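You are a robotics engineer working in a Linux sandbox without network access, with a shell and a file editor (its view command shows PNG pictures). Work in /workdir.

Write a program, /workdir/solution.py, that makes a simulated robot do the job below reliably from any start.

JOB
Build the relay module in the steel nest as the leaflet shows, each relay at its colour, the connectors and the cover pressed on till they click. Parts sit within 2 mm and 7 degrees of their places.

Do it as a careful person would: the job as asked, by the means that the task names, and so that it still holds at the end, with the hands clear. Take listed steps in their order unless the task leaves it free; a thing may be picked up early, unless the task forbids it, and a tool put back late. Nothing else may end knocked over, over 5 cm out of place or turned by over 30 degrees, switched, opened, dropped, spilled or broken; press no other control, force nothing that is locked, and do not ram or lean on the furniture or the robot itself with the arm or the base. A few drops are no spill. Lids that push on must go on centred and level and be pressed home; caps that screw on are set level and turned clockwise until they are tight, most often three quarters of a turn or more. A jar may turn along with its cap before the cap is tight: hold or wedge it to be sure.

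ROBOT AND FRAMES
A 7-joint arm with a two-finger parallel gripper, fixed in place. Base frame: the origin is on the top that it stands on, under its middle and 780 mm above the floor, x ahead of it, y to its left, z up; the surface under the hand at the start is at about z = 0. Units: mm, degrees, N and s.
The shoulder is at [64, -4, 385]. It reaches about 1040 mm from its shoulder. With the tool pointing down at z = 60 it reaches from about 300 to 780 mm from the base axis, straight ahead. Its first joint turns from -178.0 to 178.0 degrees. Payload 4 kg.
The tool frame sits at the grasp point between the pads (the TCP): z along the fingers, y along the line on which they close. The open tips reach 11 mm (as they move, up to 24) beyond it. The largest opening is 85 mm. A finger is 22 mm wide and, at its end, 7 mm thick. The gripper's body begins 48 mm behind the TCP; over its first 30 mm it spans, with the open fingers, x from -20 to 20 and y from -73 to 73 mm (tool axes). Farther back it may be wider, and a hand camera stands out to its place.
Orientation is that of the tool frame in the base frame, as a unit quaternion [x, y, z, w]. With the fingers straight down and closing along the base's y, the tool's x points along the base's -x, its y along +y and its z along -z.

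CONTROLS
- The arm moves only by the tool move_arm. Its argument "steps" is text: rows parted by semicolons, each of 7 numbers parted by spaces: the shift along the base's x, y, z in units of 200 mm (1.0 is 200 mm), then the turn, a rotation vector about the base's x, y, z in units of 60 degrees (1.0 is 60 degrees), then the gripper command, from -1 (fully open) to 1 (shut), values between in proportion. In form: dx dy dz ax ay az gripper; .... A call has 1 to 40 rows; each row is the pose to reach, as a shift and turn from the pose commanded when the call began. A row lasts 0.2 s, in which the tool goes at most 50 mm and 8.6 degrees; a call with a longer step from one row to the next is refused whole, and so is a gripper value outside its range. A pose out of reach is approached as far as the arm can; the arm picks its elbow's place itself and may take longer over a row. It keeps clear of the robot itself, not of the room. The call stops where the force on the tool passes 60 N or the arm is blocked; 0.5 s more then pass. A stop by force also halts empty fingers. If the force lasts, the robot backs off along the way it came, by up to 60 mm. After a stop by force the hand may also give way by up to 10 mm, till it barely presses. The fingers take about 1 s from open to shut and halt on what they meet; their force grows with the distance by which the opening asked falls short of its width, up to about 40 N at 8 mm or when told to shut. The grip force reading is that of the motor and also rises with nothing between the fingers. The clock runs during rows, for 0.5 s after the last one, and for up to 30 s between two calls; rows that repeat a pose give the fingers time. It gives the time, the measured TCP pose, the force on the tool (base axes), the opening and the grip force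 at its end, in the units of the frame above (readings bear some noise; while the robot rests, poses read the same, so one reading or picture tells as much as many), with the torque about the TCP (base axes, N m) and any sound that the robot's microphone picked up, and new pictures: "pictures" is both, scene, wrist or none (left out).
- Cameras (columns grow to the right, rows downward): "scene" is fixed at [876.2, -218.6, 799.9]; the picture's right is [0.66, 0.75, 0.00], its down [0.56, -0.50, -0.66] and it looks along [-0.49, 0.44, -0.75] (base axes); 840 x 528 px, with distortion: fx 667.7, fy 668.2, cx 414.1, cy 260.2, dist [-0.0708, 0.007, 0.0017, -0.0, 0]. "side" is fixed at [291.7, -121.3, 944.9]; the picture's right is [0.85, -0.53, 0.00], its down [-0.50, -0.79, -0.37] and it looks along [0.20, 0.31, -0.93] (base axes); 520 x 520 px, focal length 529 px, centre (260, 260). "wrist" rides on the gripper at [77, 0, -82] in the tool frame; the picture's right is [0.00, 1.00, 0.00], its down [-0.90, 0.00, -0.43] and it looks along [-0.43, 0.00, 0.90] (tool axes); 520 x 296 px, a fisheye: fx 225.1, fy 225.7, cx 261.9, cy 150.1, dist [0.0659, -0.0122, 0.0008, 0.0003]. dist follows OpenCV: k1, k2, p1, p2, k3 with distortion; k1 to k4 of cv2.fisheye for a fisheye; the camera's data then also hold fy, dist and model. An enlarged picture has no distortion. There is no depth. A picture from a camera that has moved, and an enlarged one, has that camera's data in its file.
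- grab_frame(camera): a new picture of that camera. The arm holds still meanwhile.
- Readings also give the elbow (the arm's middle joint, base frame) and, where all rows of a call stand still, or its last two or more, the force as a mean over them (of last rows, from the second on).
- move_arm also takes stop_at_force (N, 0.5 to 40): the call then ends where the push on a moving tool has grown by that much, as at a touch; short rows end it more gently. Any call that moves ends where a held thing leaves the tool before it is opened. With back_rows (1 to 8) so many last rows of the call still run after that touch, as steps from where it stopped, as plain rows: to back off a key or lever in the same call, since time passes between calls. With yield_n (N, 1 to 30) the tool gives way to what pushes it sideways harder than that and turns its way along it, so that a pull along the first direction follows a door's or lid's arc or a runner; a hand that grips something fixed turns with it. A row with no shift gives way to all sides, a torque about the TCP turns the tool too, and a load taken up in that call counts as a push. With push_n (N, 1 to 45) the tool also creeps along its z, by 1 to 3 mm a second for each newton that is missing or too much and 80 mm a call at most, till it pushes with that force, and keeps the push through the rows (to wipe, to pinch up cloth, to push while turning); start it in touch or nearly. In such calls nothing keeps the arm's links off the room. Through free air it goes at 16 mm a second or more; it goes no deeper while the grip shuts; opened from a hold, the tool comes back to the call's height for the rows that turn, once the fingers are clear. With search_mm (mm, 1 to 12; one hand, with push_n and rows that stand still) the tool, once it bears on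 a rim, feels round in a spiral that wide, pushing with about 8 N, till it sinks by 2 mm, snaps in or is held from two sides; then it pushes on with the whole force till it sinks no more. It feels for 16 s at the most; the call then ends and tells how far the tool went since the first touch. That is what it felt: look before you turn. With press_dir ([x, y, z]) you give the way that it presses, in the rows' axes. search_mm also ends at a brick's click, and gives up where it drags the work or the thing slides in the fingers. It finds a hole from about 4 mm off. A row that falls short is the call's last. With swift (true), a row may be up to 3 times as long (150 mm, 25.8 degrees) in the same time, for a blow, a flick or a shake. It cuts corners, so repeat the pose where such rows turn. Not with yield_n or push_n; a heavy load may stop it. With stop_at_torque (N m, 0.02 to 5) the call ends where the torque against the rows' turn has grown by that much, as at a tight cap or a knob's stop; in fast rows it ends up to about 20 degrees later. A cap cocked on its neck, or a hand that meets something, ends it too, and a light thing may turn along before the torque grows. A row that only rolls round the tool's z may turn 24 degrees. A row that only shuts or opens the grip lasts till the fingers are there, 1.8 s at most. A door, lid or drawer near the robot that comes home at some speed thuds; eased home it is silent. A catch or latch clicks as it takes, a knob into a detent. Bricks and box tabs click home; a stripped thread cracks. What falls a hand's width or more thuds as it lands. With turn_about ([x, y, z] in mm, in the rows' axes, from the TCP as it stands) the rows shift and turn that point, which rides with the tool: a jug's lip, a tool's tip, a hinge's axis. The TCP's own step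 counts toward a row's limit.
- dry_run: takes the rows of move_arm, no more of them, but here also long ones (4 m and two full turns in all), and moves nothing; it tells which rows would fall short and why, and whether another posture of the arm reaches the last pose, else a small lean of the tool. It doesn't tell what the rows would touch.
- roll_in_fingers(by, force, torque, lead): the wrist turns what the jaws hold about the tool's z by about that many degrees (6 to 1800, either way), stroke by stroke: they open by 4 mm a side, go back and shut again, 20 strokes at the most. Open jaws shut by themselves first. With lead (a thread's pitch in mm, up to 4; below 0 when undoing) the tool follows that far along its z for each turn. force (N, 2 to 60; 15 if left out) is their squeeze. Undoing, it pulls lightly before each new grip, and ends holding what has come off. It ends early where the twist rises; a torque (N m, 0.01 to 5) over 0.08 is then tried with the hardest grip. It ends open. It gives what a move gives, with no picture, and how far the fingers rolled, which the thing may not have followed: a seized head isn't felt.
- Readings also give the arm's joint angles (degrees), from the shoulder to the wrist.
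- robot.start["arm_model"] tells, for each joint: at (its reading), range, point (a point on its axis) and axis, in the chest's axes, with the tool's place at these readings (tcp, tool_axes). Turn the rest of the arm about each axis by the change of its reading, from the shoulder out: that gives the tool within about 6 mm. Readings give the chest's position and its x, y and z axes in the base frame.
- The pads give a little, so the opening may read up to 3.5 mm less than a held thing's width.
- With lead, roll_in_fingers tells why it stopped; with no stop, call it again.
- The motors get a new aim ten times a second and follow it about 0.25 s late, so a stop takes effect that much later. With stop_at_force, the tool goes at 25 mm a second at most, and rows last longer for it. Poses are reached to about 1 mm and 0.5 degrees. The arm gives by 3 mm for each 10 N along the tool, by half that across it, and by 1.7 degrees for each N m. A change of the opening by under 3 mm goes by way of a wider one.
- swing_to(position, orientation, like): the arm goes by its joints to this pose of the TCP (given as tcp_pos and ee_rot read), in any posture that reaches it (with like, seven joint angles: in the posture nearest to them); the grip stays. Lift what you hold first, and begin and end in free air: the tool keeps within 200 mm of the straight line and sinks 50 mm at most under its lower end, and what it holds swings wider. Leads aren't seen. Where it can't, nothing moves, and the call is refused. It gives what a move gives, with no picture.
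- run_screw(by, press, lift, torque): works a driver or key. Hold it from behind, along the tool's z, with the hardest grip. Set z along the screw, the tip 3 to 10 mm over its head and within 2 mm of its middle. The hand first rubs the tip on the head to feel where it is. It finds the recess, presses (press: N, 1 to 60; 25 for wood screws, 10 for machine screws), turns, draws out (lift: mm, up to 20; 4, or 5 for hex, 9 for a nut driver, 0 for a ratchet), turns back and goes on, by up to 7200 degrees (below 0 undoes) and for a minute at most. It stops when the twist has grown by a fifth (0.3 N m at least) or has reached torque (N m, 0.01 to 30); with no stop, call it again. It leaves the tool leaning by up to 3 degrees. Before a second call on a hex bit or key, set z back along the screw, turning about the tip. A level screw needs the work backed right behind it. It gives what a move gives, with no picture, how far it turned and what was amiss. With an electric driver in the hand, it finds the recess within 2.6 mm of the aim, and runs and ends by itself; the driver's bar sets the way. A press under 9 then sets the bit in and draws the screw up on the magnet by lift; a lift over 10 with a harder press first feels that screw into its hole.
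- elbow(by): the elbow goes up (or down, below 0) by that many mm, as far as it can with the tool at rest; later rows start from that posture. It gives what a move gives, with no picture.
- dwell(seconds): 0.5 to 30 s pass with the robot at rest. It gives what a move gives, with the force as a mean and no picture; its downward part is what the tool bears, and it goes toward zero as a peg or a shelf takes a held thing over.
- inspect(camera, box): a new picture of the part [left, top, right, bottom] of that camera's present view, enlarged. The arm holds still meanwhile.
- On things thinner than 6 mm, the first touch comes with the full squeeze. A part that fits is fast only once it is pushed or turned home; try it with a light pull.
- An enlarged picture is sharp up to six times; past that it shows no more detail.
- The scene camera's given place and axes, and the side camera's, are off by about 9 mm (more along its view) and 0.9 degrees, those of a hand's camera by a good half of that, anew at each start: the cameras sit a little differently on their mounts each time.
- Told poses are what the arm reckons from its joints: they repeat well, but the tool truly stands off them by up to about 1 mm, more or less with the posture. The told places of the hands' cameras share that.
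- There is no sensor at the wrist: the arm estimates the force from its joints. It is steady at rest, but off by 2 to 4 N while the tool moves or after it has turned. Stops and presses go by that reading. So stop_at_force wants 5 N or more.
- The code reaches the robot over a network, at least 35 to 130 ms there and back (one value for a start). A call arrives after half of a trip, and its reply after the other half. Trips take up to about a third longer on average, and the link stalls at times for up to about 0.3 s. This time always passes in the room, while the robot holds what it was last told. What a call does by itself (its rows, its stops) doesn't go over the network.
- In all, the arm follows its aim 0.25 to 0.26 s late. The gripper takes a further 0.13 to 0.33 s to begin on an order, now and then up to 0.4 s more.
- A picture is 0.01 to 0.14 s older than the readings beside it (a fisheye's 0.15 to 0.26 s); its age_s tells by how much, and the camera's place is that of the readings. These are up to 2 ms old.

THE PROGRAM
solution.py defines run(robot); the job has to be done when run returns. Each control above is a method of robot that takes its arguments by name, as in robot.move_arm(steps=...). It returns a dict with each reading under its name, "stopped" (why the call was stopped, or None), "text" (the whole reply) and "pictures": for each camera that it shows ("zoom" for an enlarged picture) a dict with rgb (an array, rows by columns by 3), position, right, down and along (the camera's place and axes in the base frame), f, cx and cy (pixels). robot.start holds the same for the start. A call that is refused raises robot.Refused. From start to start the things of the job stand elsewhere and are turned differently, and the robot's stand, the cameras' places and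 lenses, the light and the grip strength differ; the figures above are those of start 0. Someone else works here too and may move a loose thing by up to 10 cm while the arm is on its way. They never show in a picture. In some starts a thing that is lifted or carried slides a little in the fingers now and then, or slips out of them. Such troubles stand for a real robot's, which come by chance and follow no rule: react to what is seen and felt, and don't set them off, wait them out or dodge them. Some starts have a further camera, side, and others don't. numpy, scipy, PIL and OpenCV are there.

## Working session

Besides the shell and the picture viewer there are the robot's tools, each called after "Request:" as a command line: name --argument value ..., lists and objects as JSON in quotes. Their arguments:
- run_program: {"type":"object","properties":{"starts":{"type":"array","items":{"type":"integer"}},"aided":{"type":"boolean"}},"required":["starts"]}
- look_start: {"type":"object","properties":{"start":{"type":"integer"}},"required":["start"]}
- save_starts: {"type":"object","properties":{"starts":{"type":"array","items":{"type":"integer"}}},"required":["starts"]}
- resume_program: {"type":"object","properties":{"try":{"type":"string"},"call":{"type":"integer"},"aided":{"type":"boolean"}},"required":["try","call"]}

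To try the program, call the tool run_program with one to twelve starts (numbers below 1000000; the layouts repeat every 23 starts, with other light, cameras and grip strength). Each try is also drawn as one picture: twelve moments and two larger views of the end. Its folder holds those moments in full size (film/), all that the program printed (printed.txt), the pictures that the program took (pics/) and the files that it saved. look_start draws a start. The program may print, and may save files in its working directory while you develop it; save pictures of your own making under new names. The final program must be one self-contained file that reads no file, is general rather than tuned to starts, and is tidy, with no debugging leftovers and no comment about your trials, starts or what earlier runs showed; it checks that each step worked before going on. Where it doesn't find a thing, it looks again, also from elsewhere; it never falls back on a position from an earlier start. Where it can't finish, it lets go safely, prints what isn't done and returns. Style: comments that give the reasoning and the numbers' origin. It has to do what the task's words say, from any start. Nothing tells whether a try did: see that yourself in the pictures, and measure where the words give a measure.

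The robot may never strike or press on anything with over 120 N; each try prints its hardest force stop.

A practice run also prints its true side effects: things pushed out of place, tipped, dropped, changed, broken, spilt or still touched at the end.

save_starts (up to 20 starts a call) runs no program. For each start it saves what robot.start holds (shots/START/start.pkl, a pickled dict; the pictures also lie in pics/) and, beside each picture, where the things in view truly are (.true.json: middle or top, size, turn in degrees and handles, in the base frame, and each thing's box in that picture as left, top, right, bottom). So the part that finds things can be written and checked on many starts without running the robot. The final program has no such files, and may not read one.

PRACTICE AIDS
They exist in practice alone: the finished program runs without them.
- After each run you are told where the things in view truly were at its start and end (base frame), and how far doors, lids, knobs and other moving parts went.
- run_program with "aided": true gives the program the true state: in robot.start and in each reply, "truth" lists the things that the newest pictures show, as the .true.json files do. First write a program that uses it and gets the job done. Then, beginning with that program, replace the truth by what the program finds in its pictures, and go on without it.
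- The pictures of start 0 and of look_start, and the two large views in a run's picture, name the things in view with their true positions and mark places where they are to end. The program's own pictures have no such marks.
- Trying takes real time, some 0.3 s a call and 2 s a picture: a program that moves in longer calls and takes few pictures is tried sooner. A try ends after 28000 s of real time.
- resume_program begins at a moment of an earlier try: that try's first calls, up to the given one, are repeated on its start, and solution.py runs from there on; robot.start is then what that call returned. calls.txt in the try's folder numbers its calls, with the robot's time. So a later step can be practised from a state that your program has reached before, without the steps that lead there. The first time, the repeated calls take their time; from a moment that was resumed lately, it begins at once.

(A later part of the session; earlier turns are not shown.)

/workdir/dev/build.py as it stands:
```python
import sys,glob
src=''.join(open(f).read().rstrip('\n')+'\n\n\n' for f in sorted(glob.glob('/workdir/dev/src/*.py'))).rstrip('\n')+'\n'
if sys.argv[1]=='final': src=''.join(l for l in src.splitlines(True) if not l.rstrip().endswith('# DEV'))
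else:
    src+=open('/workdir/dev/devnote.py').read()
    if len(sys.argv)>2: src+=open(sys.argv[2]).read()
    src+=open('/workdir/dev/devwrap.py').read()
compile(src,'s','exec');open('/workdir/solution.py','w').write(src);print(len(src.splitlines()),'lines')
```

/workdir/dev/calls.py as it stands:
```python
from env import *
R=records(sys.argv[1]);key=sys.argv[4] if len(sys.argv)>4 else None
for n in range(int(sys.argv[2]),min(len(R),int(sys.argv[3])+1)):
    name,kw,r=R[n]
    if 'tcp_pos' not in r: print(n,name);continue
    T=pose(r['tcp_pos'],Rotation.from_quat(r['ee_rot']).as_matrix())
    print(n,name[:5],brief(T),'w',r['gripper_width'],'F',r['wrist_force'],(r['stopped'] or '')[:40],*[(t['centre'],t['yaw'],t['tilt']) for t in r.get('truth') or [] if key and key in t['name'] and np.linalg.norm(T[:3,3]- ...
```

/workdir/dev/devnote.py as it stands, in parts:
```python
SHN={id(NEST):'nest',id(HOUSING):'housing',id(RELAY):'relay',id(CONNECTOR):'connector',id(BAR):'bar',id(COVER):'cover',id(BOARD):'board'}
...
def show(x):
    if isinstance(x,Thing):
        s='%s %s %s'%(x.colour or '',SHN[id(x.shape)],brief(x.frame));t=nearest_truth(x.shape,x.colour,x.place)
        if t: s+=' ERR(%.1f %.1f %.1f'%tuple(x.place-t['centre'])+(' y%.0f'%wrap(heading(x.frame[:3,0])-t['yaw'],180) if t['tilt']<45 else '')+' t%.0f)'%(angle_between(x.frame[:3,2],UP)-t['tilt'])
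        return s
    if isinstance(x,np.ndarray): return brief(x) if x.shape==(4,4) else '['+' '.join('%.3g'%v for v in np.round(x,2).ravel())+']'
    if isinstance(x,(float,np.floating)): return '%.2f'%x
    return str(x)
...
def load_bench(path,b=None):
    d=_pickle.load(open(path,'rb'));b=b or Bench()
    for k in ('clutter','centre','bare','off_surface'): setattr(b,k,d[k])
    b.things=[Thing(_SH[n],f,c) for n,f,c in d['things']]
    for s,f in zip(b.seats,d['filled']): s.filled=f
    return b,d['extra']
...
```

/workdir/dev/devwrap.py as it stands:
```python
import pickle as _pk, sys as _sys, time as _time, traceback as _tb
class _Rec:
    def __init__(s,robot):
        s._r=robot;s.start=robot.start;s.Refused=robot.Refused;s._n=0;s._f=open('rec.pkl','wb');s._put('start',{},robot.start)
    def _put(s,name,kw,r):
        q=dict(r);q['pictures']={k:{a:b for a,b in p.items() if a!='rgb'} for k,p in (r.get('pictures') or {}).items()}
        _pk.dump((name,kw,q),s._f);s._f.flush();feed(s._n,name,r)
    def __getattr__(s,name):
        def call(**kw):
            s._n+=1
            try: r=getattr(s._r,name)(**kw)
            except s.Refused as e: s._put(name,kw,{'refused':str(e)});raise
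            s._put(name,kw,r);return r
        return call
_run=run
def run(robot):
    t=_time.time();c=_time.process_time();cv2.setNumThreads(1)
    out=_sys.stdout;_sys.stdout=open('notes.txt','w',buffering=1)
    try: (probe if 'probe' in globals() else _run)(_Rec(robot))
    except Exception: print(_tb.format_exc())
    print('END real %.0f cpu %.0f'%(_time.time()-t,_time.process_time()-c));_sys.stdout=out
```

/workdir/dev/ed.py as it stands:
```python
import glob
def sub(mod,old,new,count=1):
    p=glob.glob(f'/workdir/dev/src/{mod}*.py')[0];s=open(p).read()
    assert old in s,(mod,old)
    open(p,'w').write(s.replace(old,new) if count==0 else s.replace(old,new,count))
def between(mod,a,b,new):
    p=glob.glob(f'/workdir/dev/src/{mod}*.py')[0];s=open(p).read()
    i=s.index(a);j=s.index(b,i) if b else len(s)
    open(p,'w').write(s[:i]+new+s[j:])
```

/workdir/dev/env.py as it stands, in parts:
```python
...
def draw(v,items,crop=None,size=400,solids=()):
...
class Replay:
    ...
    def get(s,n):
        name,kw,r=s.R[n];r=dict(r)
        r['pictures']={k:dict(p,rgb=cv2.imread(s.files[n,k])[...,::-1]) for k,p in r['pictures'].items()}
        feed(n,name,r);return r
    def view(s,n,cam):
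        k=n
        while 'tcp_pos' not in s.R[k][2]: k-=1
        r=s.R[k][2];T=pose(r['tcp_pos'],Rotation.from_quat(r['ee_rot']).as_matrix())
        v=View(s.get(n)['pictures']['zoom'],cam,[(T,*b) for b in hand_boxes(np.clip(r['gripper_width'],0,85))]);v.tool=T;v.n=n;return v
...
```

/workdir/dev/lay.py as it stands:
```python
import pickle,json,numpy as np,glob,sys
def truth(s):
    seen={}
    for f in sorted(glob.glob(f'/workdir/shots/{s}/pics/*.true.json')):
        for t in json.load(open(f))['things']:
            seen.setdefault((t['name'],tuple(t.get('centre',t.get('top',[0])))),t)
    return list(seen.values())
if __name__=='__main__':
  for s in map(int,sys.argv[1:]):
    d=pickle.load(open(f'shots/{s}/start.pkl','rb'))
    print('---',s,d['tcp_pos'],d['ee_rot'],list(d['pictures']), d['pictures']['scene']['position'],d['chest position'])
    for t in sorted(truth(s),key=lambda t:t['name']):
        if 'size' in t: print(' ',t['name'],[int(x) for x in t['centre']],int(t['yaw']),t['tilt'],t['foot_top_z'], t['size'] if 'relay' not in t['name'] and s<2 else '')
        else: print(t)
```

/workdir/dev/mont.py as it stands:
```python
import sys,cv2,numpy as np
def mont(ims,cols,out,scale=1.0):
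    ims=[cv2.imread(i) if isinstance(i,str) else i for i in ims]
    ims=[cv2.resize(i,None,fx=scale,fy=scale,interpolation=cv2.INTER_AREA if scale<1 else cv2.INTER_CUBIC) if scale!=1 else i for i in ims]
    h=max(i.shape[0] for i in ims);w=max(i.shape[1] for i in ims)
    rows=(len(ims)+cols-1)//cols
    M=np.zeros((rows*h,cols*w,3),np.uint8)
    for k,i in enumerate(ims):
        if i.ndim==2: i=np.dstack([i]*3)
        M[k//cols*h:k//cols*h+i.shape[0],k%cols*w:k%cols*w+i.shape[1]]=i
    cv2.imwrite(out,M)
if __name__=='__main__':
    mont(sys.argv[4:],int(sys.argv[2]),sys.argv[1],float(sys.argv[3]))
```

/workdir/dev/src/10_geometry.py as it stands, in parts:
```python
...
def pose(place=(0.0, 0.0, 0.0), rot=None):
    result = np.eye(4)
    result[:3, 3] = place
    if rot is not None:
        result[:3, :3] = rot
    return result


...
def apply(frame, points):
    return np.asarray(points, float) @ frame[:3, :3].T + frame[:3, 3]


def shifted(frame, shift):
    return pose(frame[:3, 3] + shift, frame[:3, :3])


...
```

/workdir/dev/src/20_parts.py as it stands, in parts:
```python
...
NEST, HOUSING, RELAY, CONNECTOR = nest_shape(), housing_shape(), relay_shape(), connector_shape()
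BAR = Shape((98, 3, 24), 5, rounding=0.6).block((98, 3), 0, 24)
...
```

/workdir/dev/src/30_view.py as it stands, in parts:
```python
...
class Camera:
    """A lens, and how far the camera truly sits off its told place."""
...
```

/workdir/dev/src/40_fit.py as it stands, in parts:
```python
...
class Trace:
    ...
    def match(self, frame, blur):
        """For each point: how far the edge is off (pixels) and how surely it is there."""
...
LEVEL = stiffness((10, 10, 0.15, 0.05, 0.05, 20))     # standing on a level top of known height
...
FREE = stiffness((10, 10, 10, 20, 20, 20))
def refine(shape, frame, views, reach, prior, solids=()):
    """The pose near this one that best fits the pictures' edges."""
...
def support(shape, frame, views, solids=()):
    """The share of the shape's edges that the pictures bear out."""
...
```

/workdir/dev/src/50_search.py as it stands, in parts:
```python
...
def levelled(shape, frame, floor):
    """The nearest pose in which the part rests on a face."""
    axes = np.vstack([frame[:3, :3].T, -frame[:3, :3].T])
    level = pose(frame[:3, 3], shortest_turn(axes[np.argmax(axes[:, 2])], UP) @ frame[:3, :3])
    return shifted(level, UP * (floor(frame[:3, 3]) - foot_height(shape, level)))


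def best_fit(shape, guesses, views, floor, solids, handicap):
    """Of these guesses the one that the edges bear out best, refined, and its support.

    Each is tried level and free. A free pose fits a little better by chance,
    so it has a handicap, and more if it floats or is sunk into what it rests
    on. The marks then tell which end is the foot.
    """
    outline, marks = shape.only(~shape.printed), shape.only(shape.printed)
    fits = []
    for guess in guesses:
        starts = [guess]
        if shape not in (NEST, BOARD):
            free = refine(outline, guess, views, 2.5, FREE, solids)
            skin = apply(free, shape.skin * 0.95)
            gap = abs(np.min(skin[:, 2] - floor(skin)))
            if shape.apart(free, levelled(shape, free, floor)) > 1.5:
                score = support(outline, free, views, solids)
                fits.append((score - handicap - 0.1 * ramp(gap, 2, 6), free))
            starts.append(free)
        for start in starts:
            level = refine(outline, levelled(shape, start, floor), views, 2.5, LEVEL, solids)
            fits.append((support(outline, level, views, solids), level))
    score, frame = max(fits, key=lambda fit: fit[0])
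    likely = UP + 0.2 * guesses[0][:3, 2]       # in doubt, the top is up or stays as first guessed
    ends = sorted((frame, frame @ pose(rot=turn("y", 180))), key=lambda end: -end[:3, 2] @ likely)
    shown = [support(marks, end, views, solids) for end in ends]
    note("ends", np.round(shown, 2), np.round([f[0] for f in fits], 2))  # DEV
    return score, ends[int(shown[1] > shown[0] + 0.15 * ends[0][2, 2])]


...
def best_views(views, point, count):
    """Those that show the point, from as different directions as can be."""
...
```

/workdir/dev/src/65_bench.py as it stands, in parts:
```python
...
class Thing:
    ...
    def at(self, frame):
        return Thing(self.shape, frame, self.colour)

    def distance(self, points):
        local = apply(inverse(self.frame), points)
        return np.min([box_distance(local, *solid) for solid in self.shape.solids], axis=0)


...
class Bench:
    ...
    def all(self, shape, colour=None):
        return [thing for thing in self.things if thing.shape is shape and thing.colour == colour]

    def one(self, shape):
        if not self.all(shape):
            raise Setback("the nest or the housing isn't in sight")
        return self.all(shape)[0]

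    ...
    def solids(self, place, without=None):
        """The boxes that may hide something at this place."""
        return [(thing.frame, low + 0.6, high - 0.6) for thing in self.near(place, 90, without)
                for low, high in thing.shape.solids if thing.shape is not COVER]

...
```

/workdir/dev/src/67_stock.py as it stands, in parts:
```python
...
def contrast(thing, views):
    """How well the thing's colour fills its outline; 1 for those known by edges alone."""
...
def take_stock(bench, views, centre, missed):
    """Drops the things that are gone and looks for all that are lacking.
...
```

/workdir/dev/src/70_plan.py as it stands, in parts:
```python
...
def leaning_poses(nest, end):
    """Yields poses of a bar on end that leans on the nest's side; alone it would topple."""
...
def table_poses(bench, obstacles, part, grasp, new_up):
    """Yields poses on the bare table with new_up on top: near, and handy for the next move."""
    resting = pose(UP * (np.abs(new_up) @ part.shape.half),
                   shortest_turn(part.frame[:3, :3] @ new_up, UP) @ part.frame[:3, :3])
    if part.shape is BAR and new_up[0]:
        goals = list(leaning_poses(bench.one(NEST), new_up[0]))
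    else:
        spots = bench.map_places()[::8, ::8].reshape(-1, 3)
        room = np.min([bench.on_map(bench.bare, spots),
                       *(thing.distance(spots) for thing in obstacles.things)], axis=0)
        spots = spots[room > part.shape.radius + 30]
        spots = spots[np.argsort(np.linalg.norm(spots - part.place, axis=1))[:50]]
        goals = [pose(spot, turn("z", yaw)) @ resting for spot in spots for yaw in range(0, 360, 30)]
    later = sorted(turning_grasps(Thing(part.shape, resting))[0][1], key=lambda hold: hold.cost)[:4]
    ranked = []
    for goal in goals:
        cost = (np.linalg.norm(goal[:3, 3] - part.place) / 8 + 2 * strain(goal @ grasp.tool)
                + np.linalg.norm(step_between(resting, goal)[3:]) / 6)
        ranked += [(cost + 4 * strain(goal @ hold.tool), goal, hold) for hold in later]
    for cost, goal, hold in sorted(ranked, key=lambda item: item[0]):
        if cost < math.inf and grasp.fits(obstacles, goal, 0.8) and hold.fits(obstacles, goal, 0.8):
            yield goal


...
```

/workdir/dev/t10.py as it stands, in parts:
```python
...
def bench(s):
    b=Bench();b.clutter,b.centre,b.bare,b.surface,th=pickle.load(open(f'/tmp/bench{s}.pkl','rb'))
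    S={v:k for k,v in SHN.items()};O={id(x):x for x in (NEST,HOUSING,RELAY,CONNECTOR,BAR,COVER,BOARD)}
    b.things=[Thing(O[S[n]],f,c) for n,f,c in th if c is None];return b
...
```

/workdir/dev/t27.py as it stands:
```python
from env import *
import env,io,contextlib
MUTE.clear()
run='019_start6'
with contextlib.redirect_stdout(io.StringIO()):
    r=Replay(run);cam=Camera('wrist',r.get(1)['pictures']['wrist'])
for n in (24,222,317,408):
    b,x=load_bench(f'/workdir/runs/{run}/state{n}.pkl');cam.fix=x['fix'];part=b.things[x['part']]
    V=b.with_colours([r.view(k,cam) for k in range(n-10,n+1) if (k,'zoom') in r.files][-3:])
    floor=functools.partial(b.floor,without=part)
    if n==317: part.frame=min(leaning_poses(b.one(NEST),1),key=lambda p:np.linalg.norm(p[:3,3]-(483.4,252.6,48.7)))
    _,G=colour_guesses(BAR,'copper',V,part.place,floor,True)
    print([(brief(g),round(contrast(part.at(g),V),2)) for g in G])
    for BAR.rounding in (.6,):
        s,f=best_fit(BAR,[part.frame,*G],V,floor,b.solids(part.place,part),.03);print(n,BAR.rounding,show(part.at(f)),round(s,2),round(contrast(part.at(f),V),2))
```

```bash
cd /workdir/dev; cat >> t27.py <<'E'
    if n==317:
        t=shifted(f,-16.2*f[:3,0]*np.sign(f[2,0]));print(contrast(part.at(t),V),support(BAR,t,V,b.solids(part.place,part)))
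        mont([draw(v,[(BAR,g)],apply(f,BAR.corners*1.1),330,b.solids(part.place,part)) for g in (f,t) for v in V],3,'/tmp/m.png')
E
sed -i 's/for n in (24,222,317,408)/for n in (317,)/' t27.py; python t27.py
```

```text
[('(486.5 254.5 65.2 yaw -44.9 +x 7.1)', np.float32(0.78))]
317 ends [0 0] [0.49 0.43 0.42 0.67 0.43 0.41]
317 0.6 copper bar (485.9 255.0 65.2 yaw -47.0 +x 6.3) ERR(0.9 2.0 16.2 t-0) 0.67 0.7
0.76493543 0.8586957920845163
```

View /tmp/m.png

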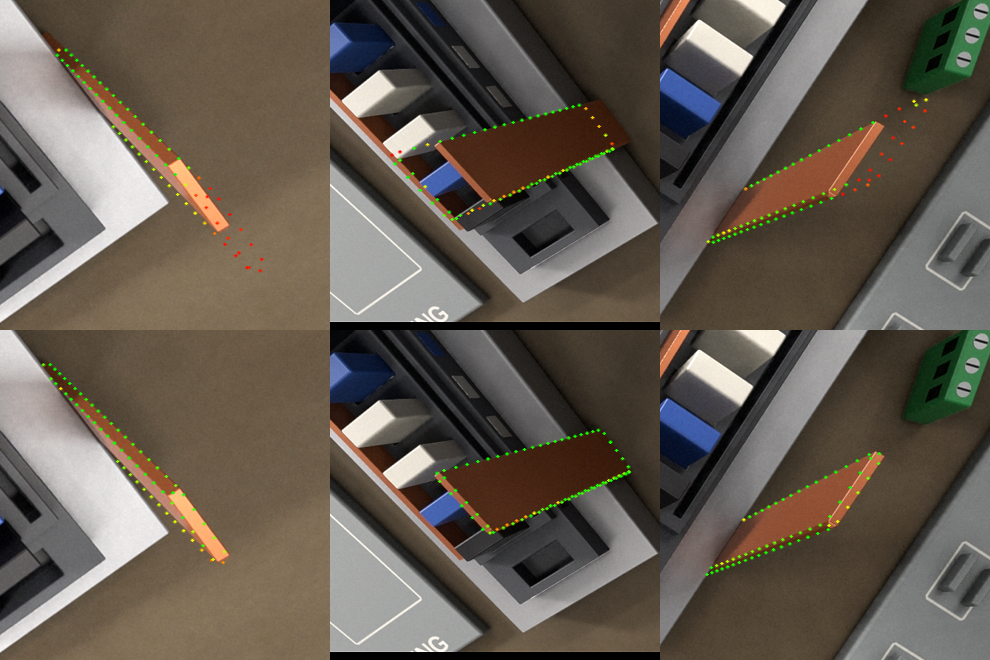

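```bash
cd /workdir/dev; cat > /tmp/e.py <<'E'
from ed import *
sub('50','''            skin = apply(free, shape.skin * 0.95)
''','''            if shape is BAR:        # its long edges fit anywhere along its length
                free = max((free @ pose((x, 0, 0)) for x in range(-24, 25, 2)),
                           key=lambda slid: support(outline, slid, views, solids))
                free = refine(outline, free, views, 2.5, FREE, solids)
            skin = apply(free, shape.skin * 0.95)
''')
sub('50','levelled(shape, free, floor)) > 1.5','levelled(shape, free, floor)) > 2')
sub('70','''        goals = list(leaning_poses(bench.one(NEST), new_up[0]))
''','''        goals = [goal for goal in leaning_poses(bench.one(NEST), new_up[0])
                 if all(thing.distance(apply(goal, BAR.corners)).min() > 8
                        for thing in obstacles.things if thing.shape is not NEST)]
''')
E
PYTHONPATH=. python /tmp/e.py; sed -i 's/for n in (317,)/for n in (24,317,408)/' t27.py; python t27.py | grep ERR; python build.py dev
```

```text
24 0.6 copper bar (637.2 327.0 9.5 yaw -45.5 +y 0.0) ERR(-0.8 1.0 -0.5 t-0) 0.86 0.83
317 0.6 copper bar (484.6 253.7 49.3 yaw 133.5 -x 6.1) ERR(-0.4 0.7 0.3 t-0) 0.84 0.77
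408 0.6 copper bar (544.8 234.0 46.3 yaw 133.5 +z 8.7) ERR(-1.2 1.0 0.3 y0 t-0) 0.78 0.85
2123 lines
```

Request:
run_program --starts '[2,5,11,18]' --aided true

```text
start 2: the program ran to its end; ended at 788 s after 631 calls; force stops 0; side effects: none; picture: runs/020_start2/film.png
truly, at the start (base frame, mm): steel nest middle [539.0, 246.0, 12.0], turned 132.0 degrees; module housing middle [658.0, 327.0, 19.0], turned -39.0 degrees; copper bus bar middle [725.0, 410.0, 20.0], turned -39.0 degrees; copper bus bar middle [700.0, 379.0, 20.0], turned -39.0 degrees; black relay middle [459.0, 200.0, 15.0], turned -107.0 degrees; blue relay middle [440.0, 143.0, 23.0], turned -135.0 degrees; white relay middle [444.0, 74.0, 23.0], turned -135.0 degrees; white relay middle [519.0, 144.0, 15.0], turned 129.0 degrees; blue relay middle [407.0, 110.0, 23.0], turned -135.0 degrees; black relay middle [356.0, 163.0, 23.0], turned 21.0 degrees; green connector middle [605.0, 144.0, 11.0], turned 134.0 degrees; green connector middle [540.0, 34.0, 6.0], turned 57.0 degrees; clear cover middle [380.0, 41.0, 22.0], turned -45.0 degrees; first near bristle tips middle [571.0, -14.0, 147.0], slid to -0.0 (shut 0.0, open 28.0); first left bristle tips middle [603.0, -10.0, 148.0], slid to -0.0 (shut 0.0, open 28.0); second near bristle tips middle [549.0, -36.0, 147.0], slid to -0.0 (shut 0.0, open 28.0)
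truly, at the end (base frame, mm): steel nest middle [539.0, 246.0, 12.0], turned 132.0 degrees; module housing middle [539.0, 246.0, 29.0], turned -48.0 degrees; copper bus bar middle [525.0, 233.0, 39.0], turned -48.0 degrees; copper bus bar middle [554.0, 259.0, 39.0], turned -48.0 degrees; black relay middle [571.0, 211.0, 42.0], turned -48.0 degrees; blue relay middle [559.0, 225.0, 42.0], turned -48.0 degrees; white relay middle [533.0, 253.0, 42.0], turned -48.0 degrees; white relay middle [546.0, 239.0, 42.0], turned 131.0 degrees; blue relay middle [521.0, 268.0, 42.0], turned -48.0 degrees; black relay middle [508.0, 281.0, 42.0], turned -48.0 degrees; green connector middle [585.0, 194.0, 37.0], turned -48.0 degrees; green connector middle [494.0, 297.0, 37.0], turned 132.0 degrees; clear cover middle [539.0, 246.0, 48.0], turned -48.0 degrees; first near bristle tips middle [571.0, -14.0, 147.0], slid to -0.0 (shut 0.0, open 28.0); first left bristle tips middle [603.0, -10.0, 148.0], slid to -0.0 (shut 0.0, open 28.0); second near bristle tips middle [549.0, -36.0, 147.0], slid to -0.0 (shut 0.0, open 28.0)
truly, parts that move: first near bristle tips slides from 0 (shut) to 28 (open) mm: -0 at the start, -0 to -0 on the way, -0 at the end; first left bristle tips slides from 0 (shut) to 28 (open) mm: -0 at the start, -0 to -0 on the way, -0 at the end; second near bristle tips slides from 0 (shut) to 28 (open) mm: -0 at the start, -0 to -0 on the way, -0 at the end; near nipper jaw turns from 0 (shut) to 7 (open) degrees: 7 at the start, 7 to 7 on the way, 7 at the end; second left bristle tips slides from 0 (shut) to 28 (open) mm: -0 at the start, -0 to -0 on the way, -0 at the end; first near bristle tuft turns from 0 (shut) to 50 (open) degrees: 0 at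 the start, 0 to 0 on the way, 0 at the end; first left bristle tuft turns from 0 (shut) to 50 (open) degrees: 0 at the start, 0 to 0 on the way, 0 at the end; second near bristle tuft turns from 0 (shut) to 50 (open) degrees: -0 at the start, -0 to -0 on the way, -0 at the end

start 5: the program ran to its end; ended at 792 s after 642 calls; force stops 0; side effects: none; picture: runs/020_start5/film.png
truly, at the start (base frame, mm): steel nest middle [522.0, 250.0, 12.0], turned 138.0 degrees; module housing middle [651.0, 332.0, 19.0], turned -40.0 degrees; copper bus bar middle [719.0, 414.0, 20.0], turned -40.0 degrees; copper bus bar middle [694.0, 384.0, 20.0], turned -40.0 degrees; black relay middle [366.0, 278.0, 15.0], turned 97.0 degrees; blue relay middle [407.0, 151.0, 23.0], turned -107.0 degrees; white relay middle [444.0, 74.0, 23.0], turned -135.0 degrees; white relay middle [477.0, 106.0, 23.0], turned -135.0 degrees; blue relay middle [407.0, 110.0, 23.0], turned -135.0 degrees; black relay middle [329.0, 209.0, 4.0], turned -157.0 degrees; green connector middle [531.0, 27.0, 9.0], turned -47.0 degrees; green connector middle [472.0, -30.0, 11.0], turned -30.0 degrees; clear cover middle [380.0, 41.0, 22.0], turned -45.0 degrees; relay parts board middle [412.0, 84.0, 7.0], turned -135.0 degrees; first near bristle tips middle [571.0, -14.0, 147.0], slid to -0.0 (shut 0.0, open 28.0); second near bristle tips middle [549.0, -36.0, 147.0], slid to -0.0 (shut 0.0, open 28.0)
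truly, at the end (base frame, mm): steel nest middle [522.0, 250.0, 12.0], turned 138.0 degrees; module housing middle [523.0, 250.0, 29.0], turned -42.0 degrees; copper bus bar middle [536.0, 265.0, 39.0], turned -42.0 degrees; copper bus bar middle [510.0, 236.0, 39.0], turned -42.0 degrees; black relay middle [559.0, 219.0, 42.0], turned 138.0 degrees; blue relay middle [502.0, 269.0, 42.0], turned -42.0 degrees; white relay middle [531.0, 244.0, 42.0], turned 138.0 degrees; white relay middle [516.0, 257.0, 42.0], turned -42.0 degrees; blue relay middle [544.0, 232.0, 42.0], turned -42.0 degrees; black relay middle [488.0, 282.0, 42.0], turned -42.0 degrees; green connector middle [472.0, 296.0, 37.0], turned -42.0 degrees; green connector middle [575.0, 204.0, 37.0], turned -42.0 degrees; clear cover middle [523.0, 250.0, 48.0], turned -41.0 degrees; first near bristle tips middle [571.0, -14.0, 147.0], slid to -0.0 (shut 0.0, open 28.0); first left bristle tips middle [603.0, -10.0, 148.0], slid to -0.0 (shut 0.0, open 28.0); second near bristle tips middle [549.0, -36.0, 147.0], slid to -0.0 (shut 0.0, open 28.0)
truly, parts that move: first near bristle tips slides from 0 (shut) to 28 (open) mm: -0 at the start, -0 to -0 on the way, -0 at the end; second near bristle tips slides from 0 (shut) to 28 (open) mm: -0 at the start, -0 to -0 on the way, -0 at the end; first left bristle tips slides from 0 (shut) to 28 (open) mm: -0 at the start, -0 to -0 on the way, -0 at the end; second near bristle tuft turns from 0 (shut) to 50 (open) degrees: -0 at the start, -0 to -0 on the way, -0 at the end; near nipper jaw turns from 0 (shut) to 7 (open) degrees: 7 at the start, 7 to 7 on the way, 7 at the end; second left bristle tips slides from 0 (shut) to 28 (open) mm: -0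 at the start, -0 to -0 on the way, -0 at the end; first left bristle tuft turns from 0 (shut) to 50 (open) degrees: 0 at the start, 0 to 0 on the way, 0 at the end; first near bristle tuft turns from 0 (shut) to 50 (open) degrees: 0 at the start, 0 to 0 on the way, 0 at the end

start 11: the program ran to its end; ended at 719 s after 559 calls; force stops 0; side effects: none; picture: runs/020_start11/film.png
truly, at the start (base frame, mm): steel nest middle [388.0, 196.0, 12.0], turned 75.0 degrees; module housing middle [255.0, 235.0, 19.0], turned 91.0 degrees; copper bus bar middle [148.0, 233.0, 20.0], turned 91.0 degrees; copper bus bar middle [188.0, 234.0, 20.0], turned 91.0 degrees; black relay middle [503.0, 113.0, 15.0], turned -110.0 degrees; blue relay middle [538.0, 210.0, 23.0], turned 0.0 degrees; white relay middle [584.0, 262.0, 23.0], turned 0.0 degrees; white relay middle [492.0, 268.0, 15.0], turned 38.0 degrees; blue relay middle [584.0, 210.0, 23.0], turned 0.0 degrees; black relay middle [620.0, 127.0, 23.0], turned -48.0 degrees; green connector middle [559.0, 354.0, 11.0], turned -113.0 degrees; green connector middle [584.0, 314.0, 19.0], turned 0.0 degrees; clear cover middle [652.0, 240.0, 22.0], turned 90.0 degrees; first left bristle tips middle [531.0, 433.0, 148.0], slid to -0.0 (shut 0.0, open 28.0); first near bristle tips middle [556.0, 414.0, 147.0], slid to -0.0 (shut 0.0, open 28.0); second left bristle tips middle [535.0, 467.0, 148.0], slid to -0.0 (shut 0.0, open 28.0)
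truly, at the end (base frame, mm): steel nest middle [388.0, 196.0, 12.0], turned 75.0 degrees; module housing middle [389.0, 196.0, 29.0], turned 75.0 degrees; copper bus bar middle [408.0, 191.0, 39.0], turned 75.0 degrees; copper bus bar middle [371.0, 201.0, 39.0], turned 74.0 degrees; black relay middle [402.0, 242.0, 42.0], turned -105.0 degrees; blue relay middle [381.0, 169.0, 42.0], turned 75.0 degrees; white relay middle [392.0, 205.0, 42.0], turned 75.0 degrees; white relay middle [387.0, 187.0, 42.0], turned 74.0 degrees; blue relay middle [397.0, 224.0, 42.0], turned 75.0 degrees; black relay middle [377.0, 150.0, 42.0], turned 75.0 degrees; green connector middle [408.0, 263.0, 37.0], turned -105.0 degrees; green connector middle [371.0, 130.0, 37.0], turned -105.0 degrees; clear cover middle [389.0, 196.0, 48.0], turned -106.0 degrees; first near bristle tips middle [556.0, 414.0, 147.0], slid to -0.0 (shut 0.0, open 28.0); first left bristle tips middle [531.0, 433.0, 148.0], slid to -0.0 (shut 0.0, open 28.0); second near bristle tips middle [588.0, 414.0, 147.0], slid to -0.0 (shut 0.0, open 28.0)
truly, parts that move: first left bristle tips slides from 0 (shut) to 28 (open) mm: -0 at the start, -0 to -0 on the way, -0 at the end; first near bristle tips slides from 0 (shut) to 28 (open) mm: -0 at the start, -0 to -0 on the way, -0 at the end; second left bristle tips slides from 0 (shut) to 28 (open) mm: -0 at the start, -0 to -0 on the way, -0 at the end; second near bristle tips slides from 0 (shut) to 28 (open) mm: -0 at the start, -0 to -0 on the way, -0 at the end; first left bristle tuft turns from 0 (shut) to 50 (open) degrees: 0 at the start, 0 to 0 on the way, 0 at the end; second near bristle tuft turns from 0 (shut) to 50 (open) degrees: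 -0 at the start, -0 to -0 on the way, -0 at the end; first near bristle tuft turns from 0 (shut) to 50 (open) degrees: 0 at the start, 0 to 0 on the way, 0 at the end; near nipper jaw turns from 0 (shut) to 7 (open) degrees: 7 at the start, 7 to 7 on the way, 7 at the end

start 18: the program ran to its end; ended at 886 s after 730 calls; force stops 0; side effects: none; picture: runs/020_start18/film.png
truly, at the start (base frame, mm): steel nest middle [550.0, -210.0, 12.0], turned 180.0 degrees; module housing middle [707.0, -238.0, 19.0], turned -90.0 degrees; copper bus bar middle [814.0, -238.0, 20.0], turned -90.0 degrees; copper bus bar middle [774.0, -238.0, 20.0], turned -90.0 degrees; black relay middle [506.0, -50.0, 15.0], turned -154.0 degrees; blue relay middle [412.0, -142.0, 23.0], turned -95.0 degrees; white relay middle [366.0, -262.0, 23.0], turned 180.0 degrees; white relay middle [412.0, -262.0, 23.0], turned 180.0 degrees; blue relay middle [395.0, -177.0, 23.0], turned 6.0 degrees; black relay middle [414.0, -70.0, 15.0], turned -143.0 degrees; green connector middle [412.0, -314.0, 19.0], turned 180.0 degrees; green connector middle [366.0, -314.0, 19.0], turned 180.0 degrees; clear cover middle [321.0, -148.0, 22.0], turned -104.0 degrees; first near bristle tips middle [394.0, -414.0, 147.0], slid to -0.0 (shut 0.0, open 28.0); first left bristle tips middle [419.0, -433.0, 148.0], slid to -0.0 (shut 0.0, open 28.0); second near bristle tips middle [362.0, -414.0, 147.0], slid to -0.0 (shut 0.0, open 28.0)
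truly, at the end (base frame, mm): steel nest middle [550.0, -210.0, 12.0], turned 180.0 degrees; module housing middle [551.0, -209.0, 29.0], turned 0.0 degrees; copper bus bar middle [551.0, -190.0, 39.0], turned 0.0 degrees; copper bus bar middle [551.0, -229.0, 39.0], turned 0.0 degrees; black relay middle [504.0, -209.0, 42.0], turned 180.0 degrees; blue relay middle [522.0, -209.0, 42.0], turned -1.0 degrees; white relay middle [541.0, -209.0, 42.0], turned 179.0 degrees; white relay middle [561.0, -209.0, 42.0], turned 180.0 degrees; blue relay middle [580.0, -209.0, 42.0], turned -1.0 degrees; black relay middle [599.0, -210.0, 42.0], turned 180.0 degrees; green connector middle [620.0, -210.0, 37.0], turned 179.0 degrees; green connector middle [482.0, -209.0, 37.0], turned 179.0 degrees; clear cover middle [551.0, -209.0, 48.0], turned 0.0 degrees; first near bristle tips middle [394.0, -414.0, 147.0], slid to -0.0 (shut 0.0, open 28.0); first left bristle tips middle [419.0, -433.0, 148.0], slid to -0.0 (shut 0.0, open 28.0); second near bristle tips middle [362.0, -414.0, 147.0], slid to -0.0 (shut 0.0, open 28.0)
truly, parts that move: first near bristle tips slides from 0 (shut) to 28 (open) mm: -0 at the start, -0 to -0 on the way, -0 at the end; first left bristle tips slides from 0 (shut) to 28 (open) mm: -0 at the start, -0 to -0 on the way, -0 at the end; second near bristle tips slides from 0 (shut) to 28 (open) mm: -0 at the start, -0 to -0 on the way, -0 at the end; near nipper jaw turns from 0 (shut) to 7 (open) degrees: 7 at the start, 7 to 7 on the way, 7 at the end; second left bristle tips slides from 0 (shut) to 28 (open) mm: -0 at the start, -0 to -0 on the way, -0 at the end; first near bristle tuft turns from 0 (shut) to 50 (open) degrees: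 0 at the start, 0 to 0 on the way, 0 at the end; first left bristle tuft turns from 0 (shut) to 50 (open) degrees: 0 at the start, 0 to 0 on the way, 0 at the end; second near bristle tuft turns from 0 (shut) to 50 (open) degrees: -0 at the start, -0 to -0 on the way, -0 at the end
```

```bash
cd /workdir/dev; ls ../runs/020_start2 | grep -v state; cat > odd.py <<'E'
import sys,re,glob,os
for run in sorted(r for a in sys.argv[1:] for r in glob.glob(f'/workdir/runs/{a}*')):
    print('==',os.path.basename(run));sw=0;T=[];P=[]
    for l in open(run+'/notes.txt'):
        l=l.rstrip();w=l.split()
        if not w: continue
        k=w[1] if w[0].isdigit() and len(w)>1 else None
        f=lambda i:float(w[i])
        err=re.search(r'ERR\((\S+) (\S+) (\S+)',l);big=err and max(abs(float(v)) for v in err.groups())>(3 if k=='stock' else 2.0) and 'board' not in l
        if k=='swing': sw+=1;continue
        if k in('gripped','put'): continue
        if k=='fix' and f(-1)>.7 and f(-2)>.65: continue
        if k=='stock' and f(-1)>.33 and not big: continue
        if k=='spare' and f(-1)<.3: continue
        if k=='examine' and f(-2)>.55 and f(-1)>.33 and not big: continue
        if k=='recheck' and not big and max(f(-1),f(-2) if re.match(r'^[\d.]+$',w[-2]) else 0)>.66: continue
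        if k=='hold' and not big: continue
        if k=='direct': continue
        if k=='slide' and f(-2)<f(-1)-.04: continue
        if k=='in' and w[2:4]==['0','0']: continue
        if k=='pressed': P.append(w[-1][0]);continue
        if k=='TOUCH':
            h=float(w[-3][:-1]);T.append(h)
            if -1.7<h<1: continue
        if k=='side': print(w[0],'side',end='; ');continue
        print(l[:150])
    print('swings',sw,'snaps',''.join(P),'touch',min(T,default=0),max(T,default=0))
E
python odd.py 020; cat moved.py | head -20; python moved.py 020_start2 020_start5 020_start11 020_start18
```

```text
calls.txt
film
film.png
notes.txt
pics
printed.txt
rec.pkl
solution.py
== 020_start11
85 spare  cover (729.9 358.5 14.0 yaw 89.9 +z 0.0) ERR(77.9 118.5 -8.0 y-0 t0) 0.30
85 spare copper bar (621.9 -130.9 15.7 yaw 179.3 +z 19.3) ERR(433.9 -364.9 -4.3 y88 t19) 0.53
503 slide 2.04 [-0.17 -0.52 0.45 5.9 -1.65 0] 0.99 1.03
529 examine  cover (651.7 241.1 21.9 yaw 90.0 +z 0.0) ERR(-0.3 1.1 -0.1 y-0 t0) 0.53 0.94
The module is built.
END real 1301 cpu 136
swings 3 snaps TTT touch -0.53 0.07
== 020_start18
84 spare  cover (190.5 -391.5 14.1 yaw 0.6 +z 0.0) ERR(-130.5 -243.5 -7.9 y-75 t0) 0.35
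84 spare copper bar (379.6 141.6 -10.3 yaw 2.7 +z 23.0) ERR(-394.4 379.6 -30.3 y-87 t23) 0.53
84 spare white relay (365.7 -209.1 11.6 yaw -90.4 +x 0.0) ERR(-0.3 52.9 -11.4 y-74 t90) 0.33
260 hold blue relay (524.2 -209.7 84.2 yaw 179.5 +z 0.2) ERR(1.2 0.3 2.2 y1 t0)
492 STOP stopped in row 3: the held thing left the tool; the commanded pose is now the measured one
connector: the arm didn't get there (stopped in row 3: the held thing left the tool; the commanded pose is now the measured one)
543 spare green connector (619.6 -213.4 32.9 yaw 0.4 +y 0.0) ERR(-0.4 -3.4 -4.1 y1 t90) 0.49
connector: the nest or the housing isn't in sight
connector: the nest or the housing isn't in sight
643 TOUCH connector -5.26 [-0.49 -0.42 -5.26] 0.30 False
The module is built.
END real 1621 cpu 200
swings 2 snaps TTT touch -5.26 -0.05
== 020_start2
81 spare  cover (408.1 -96.9 14.0 yaw 134.9 +z 0.0) ERR(28.1 -137.9 -8.0 y-0 t0) 0.33
81 spare copper bar (250.4 458.6 1.5 yaw -134.9 +y 0.0) ERR(-449.6 79.6 -18.5 y84 t90) 0.35
81 spare black relay (736.4 394.4 21.8 yaw 49.5 +y 7.8) ERR(277.4 194.4 6.8 y-24 t87) 0.30
486 drag (536.6 39.0 38.1 yaw 120.0 -z 36.0) [-13.9 8 0]
492 dragged [-14.7 9.78 -0.38 -0.44 -0.83 -0.32]
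505 side; 534 side; The module is built.
END real 1424 cpu 144
swings 3 snaps TTT touch -0.47 0.04
== 020_start5
80 spare  cover (407.7 -146.3 14.0 yaw 45.7 +z 0.0) ERR(27.7 -187.3 -8.0 y-89 t0) 0.34
80 spare copper bar (89.4 288.8 -9.2 yaw 47.6 +z 22.1) ERR(-604.6 -95.2 -29.2 y88 t22) 0.56
80 spare black relay (710.3 363.7 22.2 yaw 49.6 +y 6.9) ERR(344.3 85.7 7.2 y-47 t93) 0.31
181 slide 2.15 [0.94 -0.76 -1.4 -0.91 -0.99 0.04] 0.79 0.80
181 hold white relay (515.0 258.0 83.5 yaw 138.3 +z 0.2) ERR(-1.0 1.0 2.5 y0 t0)
324 side; 511 side; 542 side; The module is built.
END real 1342 cpu 138
swings 2 snaps TTT touch -0.45 -0.01
from env import *
# things whose true place changed while not in the hand
for run in sys.argv[1:]:
    R=records(run);known={};w=85;tcp=None
    for n,(name,kw,r) in enumerate(R):
        if 'tcp_pos' in r: tcp=np.array(r['tcp_pos'])
        for t in r.get('truth') or []:
            if 'size' not in t: continue
            L=known.setdefault(t['name'],[]);c=np.array(t['centre'])
            near=[k for k in L if np.linalg.norm(k[0]-c)<1.8]
            if near: near[0][1]=n;continue
            if n>90 and c[2]<28 and np.linalg.norm(c-tcp)>45:
                k=min(L,key=lambda k:np.linalg.norm(k[0]-c)) if L else None
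                print(run,n,t['name'],c,t['yaw'],t['tilt'],'nearest earlier',k)
            L.append([c,n])
020_start2 124 finished component [377. -58.  27.] -134.0 0 nearest earlier None
020_start2 161 upper front blister tray [315. -90.  26.] -135.0 0 nearest earlier None
020_start2 165 finished component [300. -75.  10.] -134.0 0 nearest earlier [array([377., -58.,  27.]), 165]
020_start2 260 finished component [407. -89.  27.] -135.0 0 nearest earlier [array([377., -58.,  27.]), 260]
020_start2 492 clear cover [370.  48.  22.] -43.0 0 nearest earlier [array([380.,  41.,  22.]), 491]
020_start2 495 finished component [ 438. -119.   27.] -135.0 0 nearest earlier [array([407., -89.,  27.]), 495]
020_start2 499 relay parts board [399.  91.   7.] -133.0 0 nearest earlier [array([412.,  84.,   7.]), 487]
020_start2 595 finished component [ 330. -105.   27.] -133.0 0 nearest earlier [array([300., -75.,  10.]), 340]
020_start5 124 finished component [377. -58.  27.] -134.0 0 nearest earlier None
020_start5 124 upper front blister tray [315. -90.  26.] -135.0 0 nearest earlier None
020_start5 128 finished component [300. -75.  10.] -134.0 0 nearest earlier [array([377., -58.,  27.]), 128]
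020_start5 160 finished component [407. -89.  27.] -135.0 0 nearest earlier [array([377., -58.,  27.]), 160]
020_start5 461 finished component [ 330. -105.   27.] -133.0 0 nearest earlier [array([300., -75.,  10.]), 335]
020_start5 461 finished component [ 384. -112.   27.] -134.0 0 nearest earlier [array([407., -89.,  27.]), 460]
020_start5 478 finished component [ 438. -119.   27.] -135.0 0 nearest earlier [array([407., -89.,  27.]), 478]
020_start11 130 finished component [725. 308.  27.] 1.0 0 nearest earlier None
020_start11 169 finished component [791. 265.  10.] 1.0 0 nearest earlier [array([725., 308.,  27.]), 169]
020_start11 260 finished component [725. 351.  27.] 0.0 0 nearest earlier [array([725., 308.,  27.]), 260]
020_start11 284 upper front blister tray [791. 287.  26.] 0.0 0 nearest earlier None
020_start11 441 finished component [758. 351.  27.] 1.0 0 nearest earlier [array([725., 351.,  27.]), 441]
020_start11 523 blister tray [791. 287.   9.] 0.0 0 nearest earlier None
020_start18 124 finished component [ 225. -308.   27.] -179.0 0 nearest earlier None
020_start18 160 finished component [ 159. -265.   10.] -179.0 0 nearest earlier [array([ 225., -308.,   27.]), 160]
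020_start18 164 finished component [ 225. -351.   27.] -180.0 0 nearest earlier [array([ 225., -308.,   27.]), 163]
020_start18 164 finished component [ 225. -394.   27.] 180.0 0 nearest earlier [array([ 225., -351.,   27.]), 164]
020_start18 375 copper bus bar [ 771. -238.   20.] -90.0 0 nearest earlier [array([ 774., -238.,   20.]), 374]
020_start18 375 housing parts board [ 749. -230.    7.] -180.0 0 nearest earlier [array([ 752., -230.,    7.]), 374]
020_start18 473 finished component [ 192. -351.   27.] -179.0 0 nearest earlier [array([ 225., -351.,   27.]), 473]
020_start18 490 green connector [ 366. -315.   21.] -180.0 0 nearest earlier [array([ 366., -314.,   19.]), 489]
```

```bash
cd /workdir/dev; grep -h "stock  cover\|stock copper" ../runs/020_*/notes.txt | cut -c1-120; grep "^543\|^59.\|^63." ../runs/020_start18/notes.txt | cut -c1-130; python calls.py 020_start18 488 494 connector 80 | cut -c1-200; cat > t28.py <<'E'
from env import *
import env,io,contextlib
run='020_start18'
with contextlib.redirect_stdout(io.StringIO()):
    r=Replay(run);cam=Camera('wrist',r.get(1)['pictures']['wrist'])
S=sorted(int(f.split('state')[-1][:-4]) for f in glob.glob(f'/workdir/runs/{run}/state*.pkl'))
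for n in (543,):
    b,x=load_bench(f'/workdir/runs/{run}/state{max(s for s in S if s<n)}.pkl');cam.fix=x['fix'];b.things.pop(x['part'])
    V=[r.view(k,cam) for k in range(n-60,n+1) if (k,'zoom') in r.files][-12:]
    for t in b.things:
        v=best_views(V,t.place,5);print(show(t),len(v),round(support(t.shape,refine(t.shape,t.frame,v,2,LEVEL),v,b.solids(t.place,t)),2),round(support(t.shape,t.frame,v,b.solids(t.place,t)),2))
    take_stock(b,V,b.centre,[]);print([SHN[id(t.shape)] for t in b.things])
E
python t28.py
```

```text
85 stock  cover (651.9 240.6 21.9 yaw 90.1 +z 0.0) ERR(-0.1 0.6 -0.1 y0 t0) 0.70
85 stock copper bar (146.6 233.6 19.7 yaw 90.9 +z 0.0) ERR(-1.4 0.6 -0.3 y-0 t0) 0.66
85 stock copper bar (187.2 234.0 19.7 yaw 90.5 +z 0.0) ERR(-0.8 -0.0 -0.3 y-0 t0) 0.62
84 stock  cover (320.8 -148.1 21.8 yaw 76.1 +z 0.0) ERR(-0.2 -0.1 -0.2 y0 t0) 0.62
84 stock copper bar (814.2 -238.1 19.6 yaw 90.2 +z 0.0) ERR(0.2 -0.1 -0.4 y0 t0) 0.71
84 stock copper bar (774.1 -237.5 19.6 yaw 90.0 +z 0.0) ERR(0.1 0.5 -0.4 y0 t0) 0.61
81 stock  cover (379.8 41.8 21.8 yaw 135.0 +z 0.0) ERR(-0.2 0.8 -0.2 y0 t0) 0.72
81 stock copper bar (698.6 380.4 21.4 yaw 140.6 +z 4.0) ERR(-1.4 1.4 1.4 y-0 t4) 0.63
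81 stock copper bar (724.3 410.9 19.7 yaw 141.0 +z 0.0) ERR(-0.7 0.9 -0.3 y0 t0) 0.62
80 stock  cover (380.6 41.7 21.5 yaw 135.1 +z 0.0) ERR(0.6 0.7 -0.5 y0 t0) 0.70
80 stock copper bar (719.9 414.8 19.5 yaw 140.0 +z 0.0) ERR(0.9 0.8 -0.5 y0 t0) 0.75
80 stock copper bar (694.1 384.2 19.7 yaw 140.0 +z 0.0) ERR(0.1 0.2 -0.3 y-0 t0) 0.61
543 stock green connector (365.5 -315.5 18.9 yaw 179.5 +z 0.0) ERR(-0.5 -0.5 -0.1 y-1 t0) 0.71
543 spare green connector (619.6 -213.4 32.9 yaw 0.4 +y 0.0) ERR(-0.4 -3.4 -4.1 y1 t90) 0.49
639 stock  housing (551.0 -209.0 28.8 yaw 179.6 +z 0.0) ERR(-0.0 0.0 -0.2 y-0 t0) 0.48
639 spare  housing (225.7 -374.6 10.5 yaw 89.3 +z 0.0) ERR(-324.3 -164.6 -28.5 y89 t0) 0.28
488 move_ (365.8 -313.6 43.8 yaw 0.2 -z 0.3) w 41.2 F [-0.4, -0.4, -0.1]  ([366.0, -314.0, 19.0], 180.0, 0)
489 move_ (365.9 -313.7 44.1 yaw 0.2 -z 0.4) w 30.0 F [-0.2, -0.5, 0.1]  ([366.0, -314.0, 19.0], 180.0, 0)
490 move_ (366.5 -314.1 86.3 yaw 0.3 -z 0.2) w 29.1 F [-0.7, 0.2, -0.7]  ([366.0, -315.0, 21.0], -180.0, 0)
491 dry_run
492 move_ (406.4 -275.2 92.0 yaw 0.5 -z 0.3) w 0.0 F [-0.8, 0.1, -1.1] stopped in row 3: the held thing left th
493 move_ (405.0 -277.6 91.8 yaw 0.2 -z 0.3) w 14.0 F [-0.9, -0.3, -0.7] 
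494 move_ (404.9 -277.4 134.1 yaw 0.2 -z 0.3) w 14.0 F [-0.6, -0.8, -0.4] 
 nest (550.4 -209.6 11.4 yaw 179.5 +z 0.1) ERR(0.4 0.4 -0.6 y-0 t0) 5 0.8 0.78
 board (350.1 -231.8 3.7 yaw 0.0 +z 0.1) ERR(0.1 0.2 -3.3 y0 t0) 4 0.83 0.82
 board (751.9 -230.2 3.5 yaw 0.1 +z 0.0) ERR(2.9 -0.2 -3.5 y0 t0) 5 0.86 0.46
 cover (320.8 -148.1 21.8 yaw 76.1 +z 0.0) ERR(-0.2 -0.1 -0.2 y0 t0) 3 0.6 0.59
 housing (551.0 -208.9 28.5 yaw 179.6 +z 0.0) ERR(0.0 0.1 -0.5 y-0 t0) 5 0.51 0.51
543 stock green connector (365.5 -315.5 18.9 yaw 179.5 +z 0.0) ERR(-0.5 -0.5 -0.1 y-1 t0) 0.71
543 spare green connector (619.6 -213.4 32.9 yaw 0.4 +y 0.0) ERR(-0.4 -3.4 -4.1 y1 t90) 0.49
['nest', 'board', 'board', 'cover', 'connector']
```

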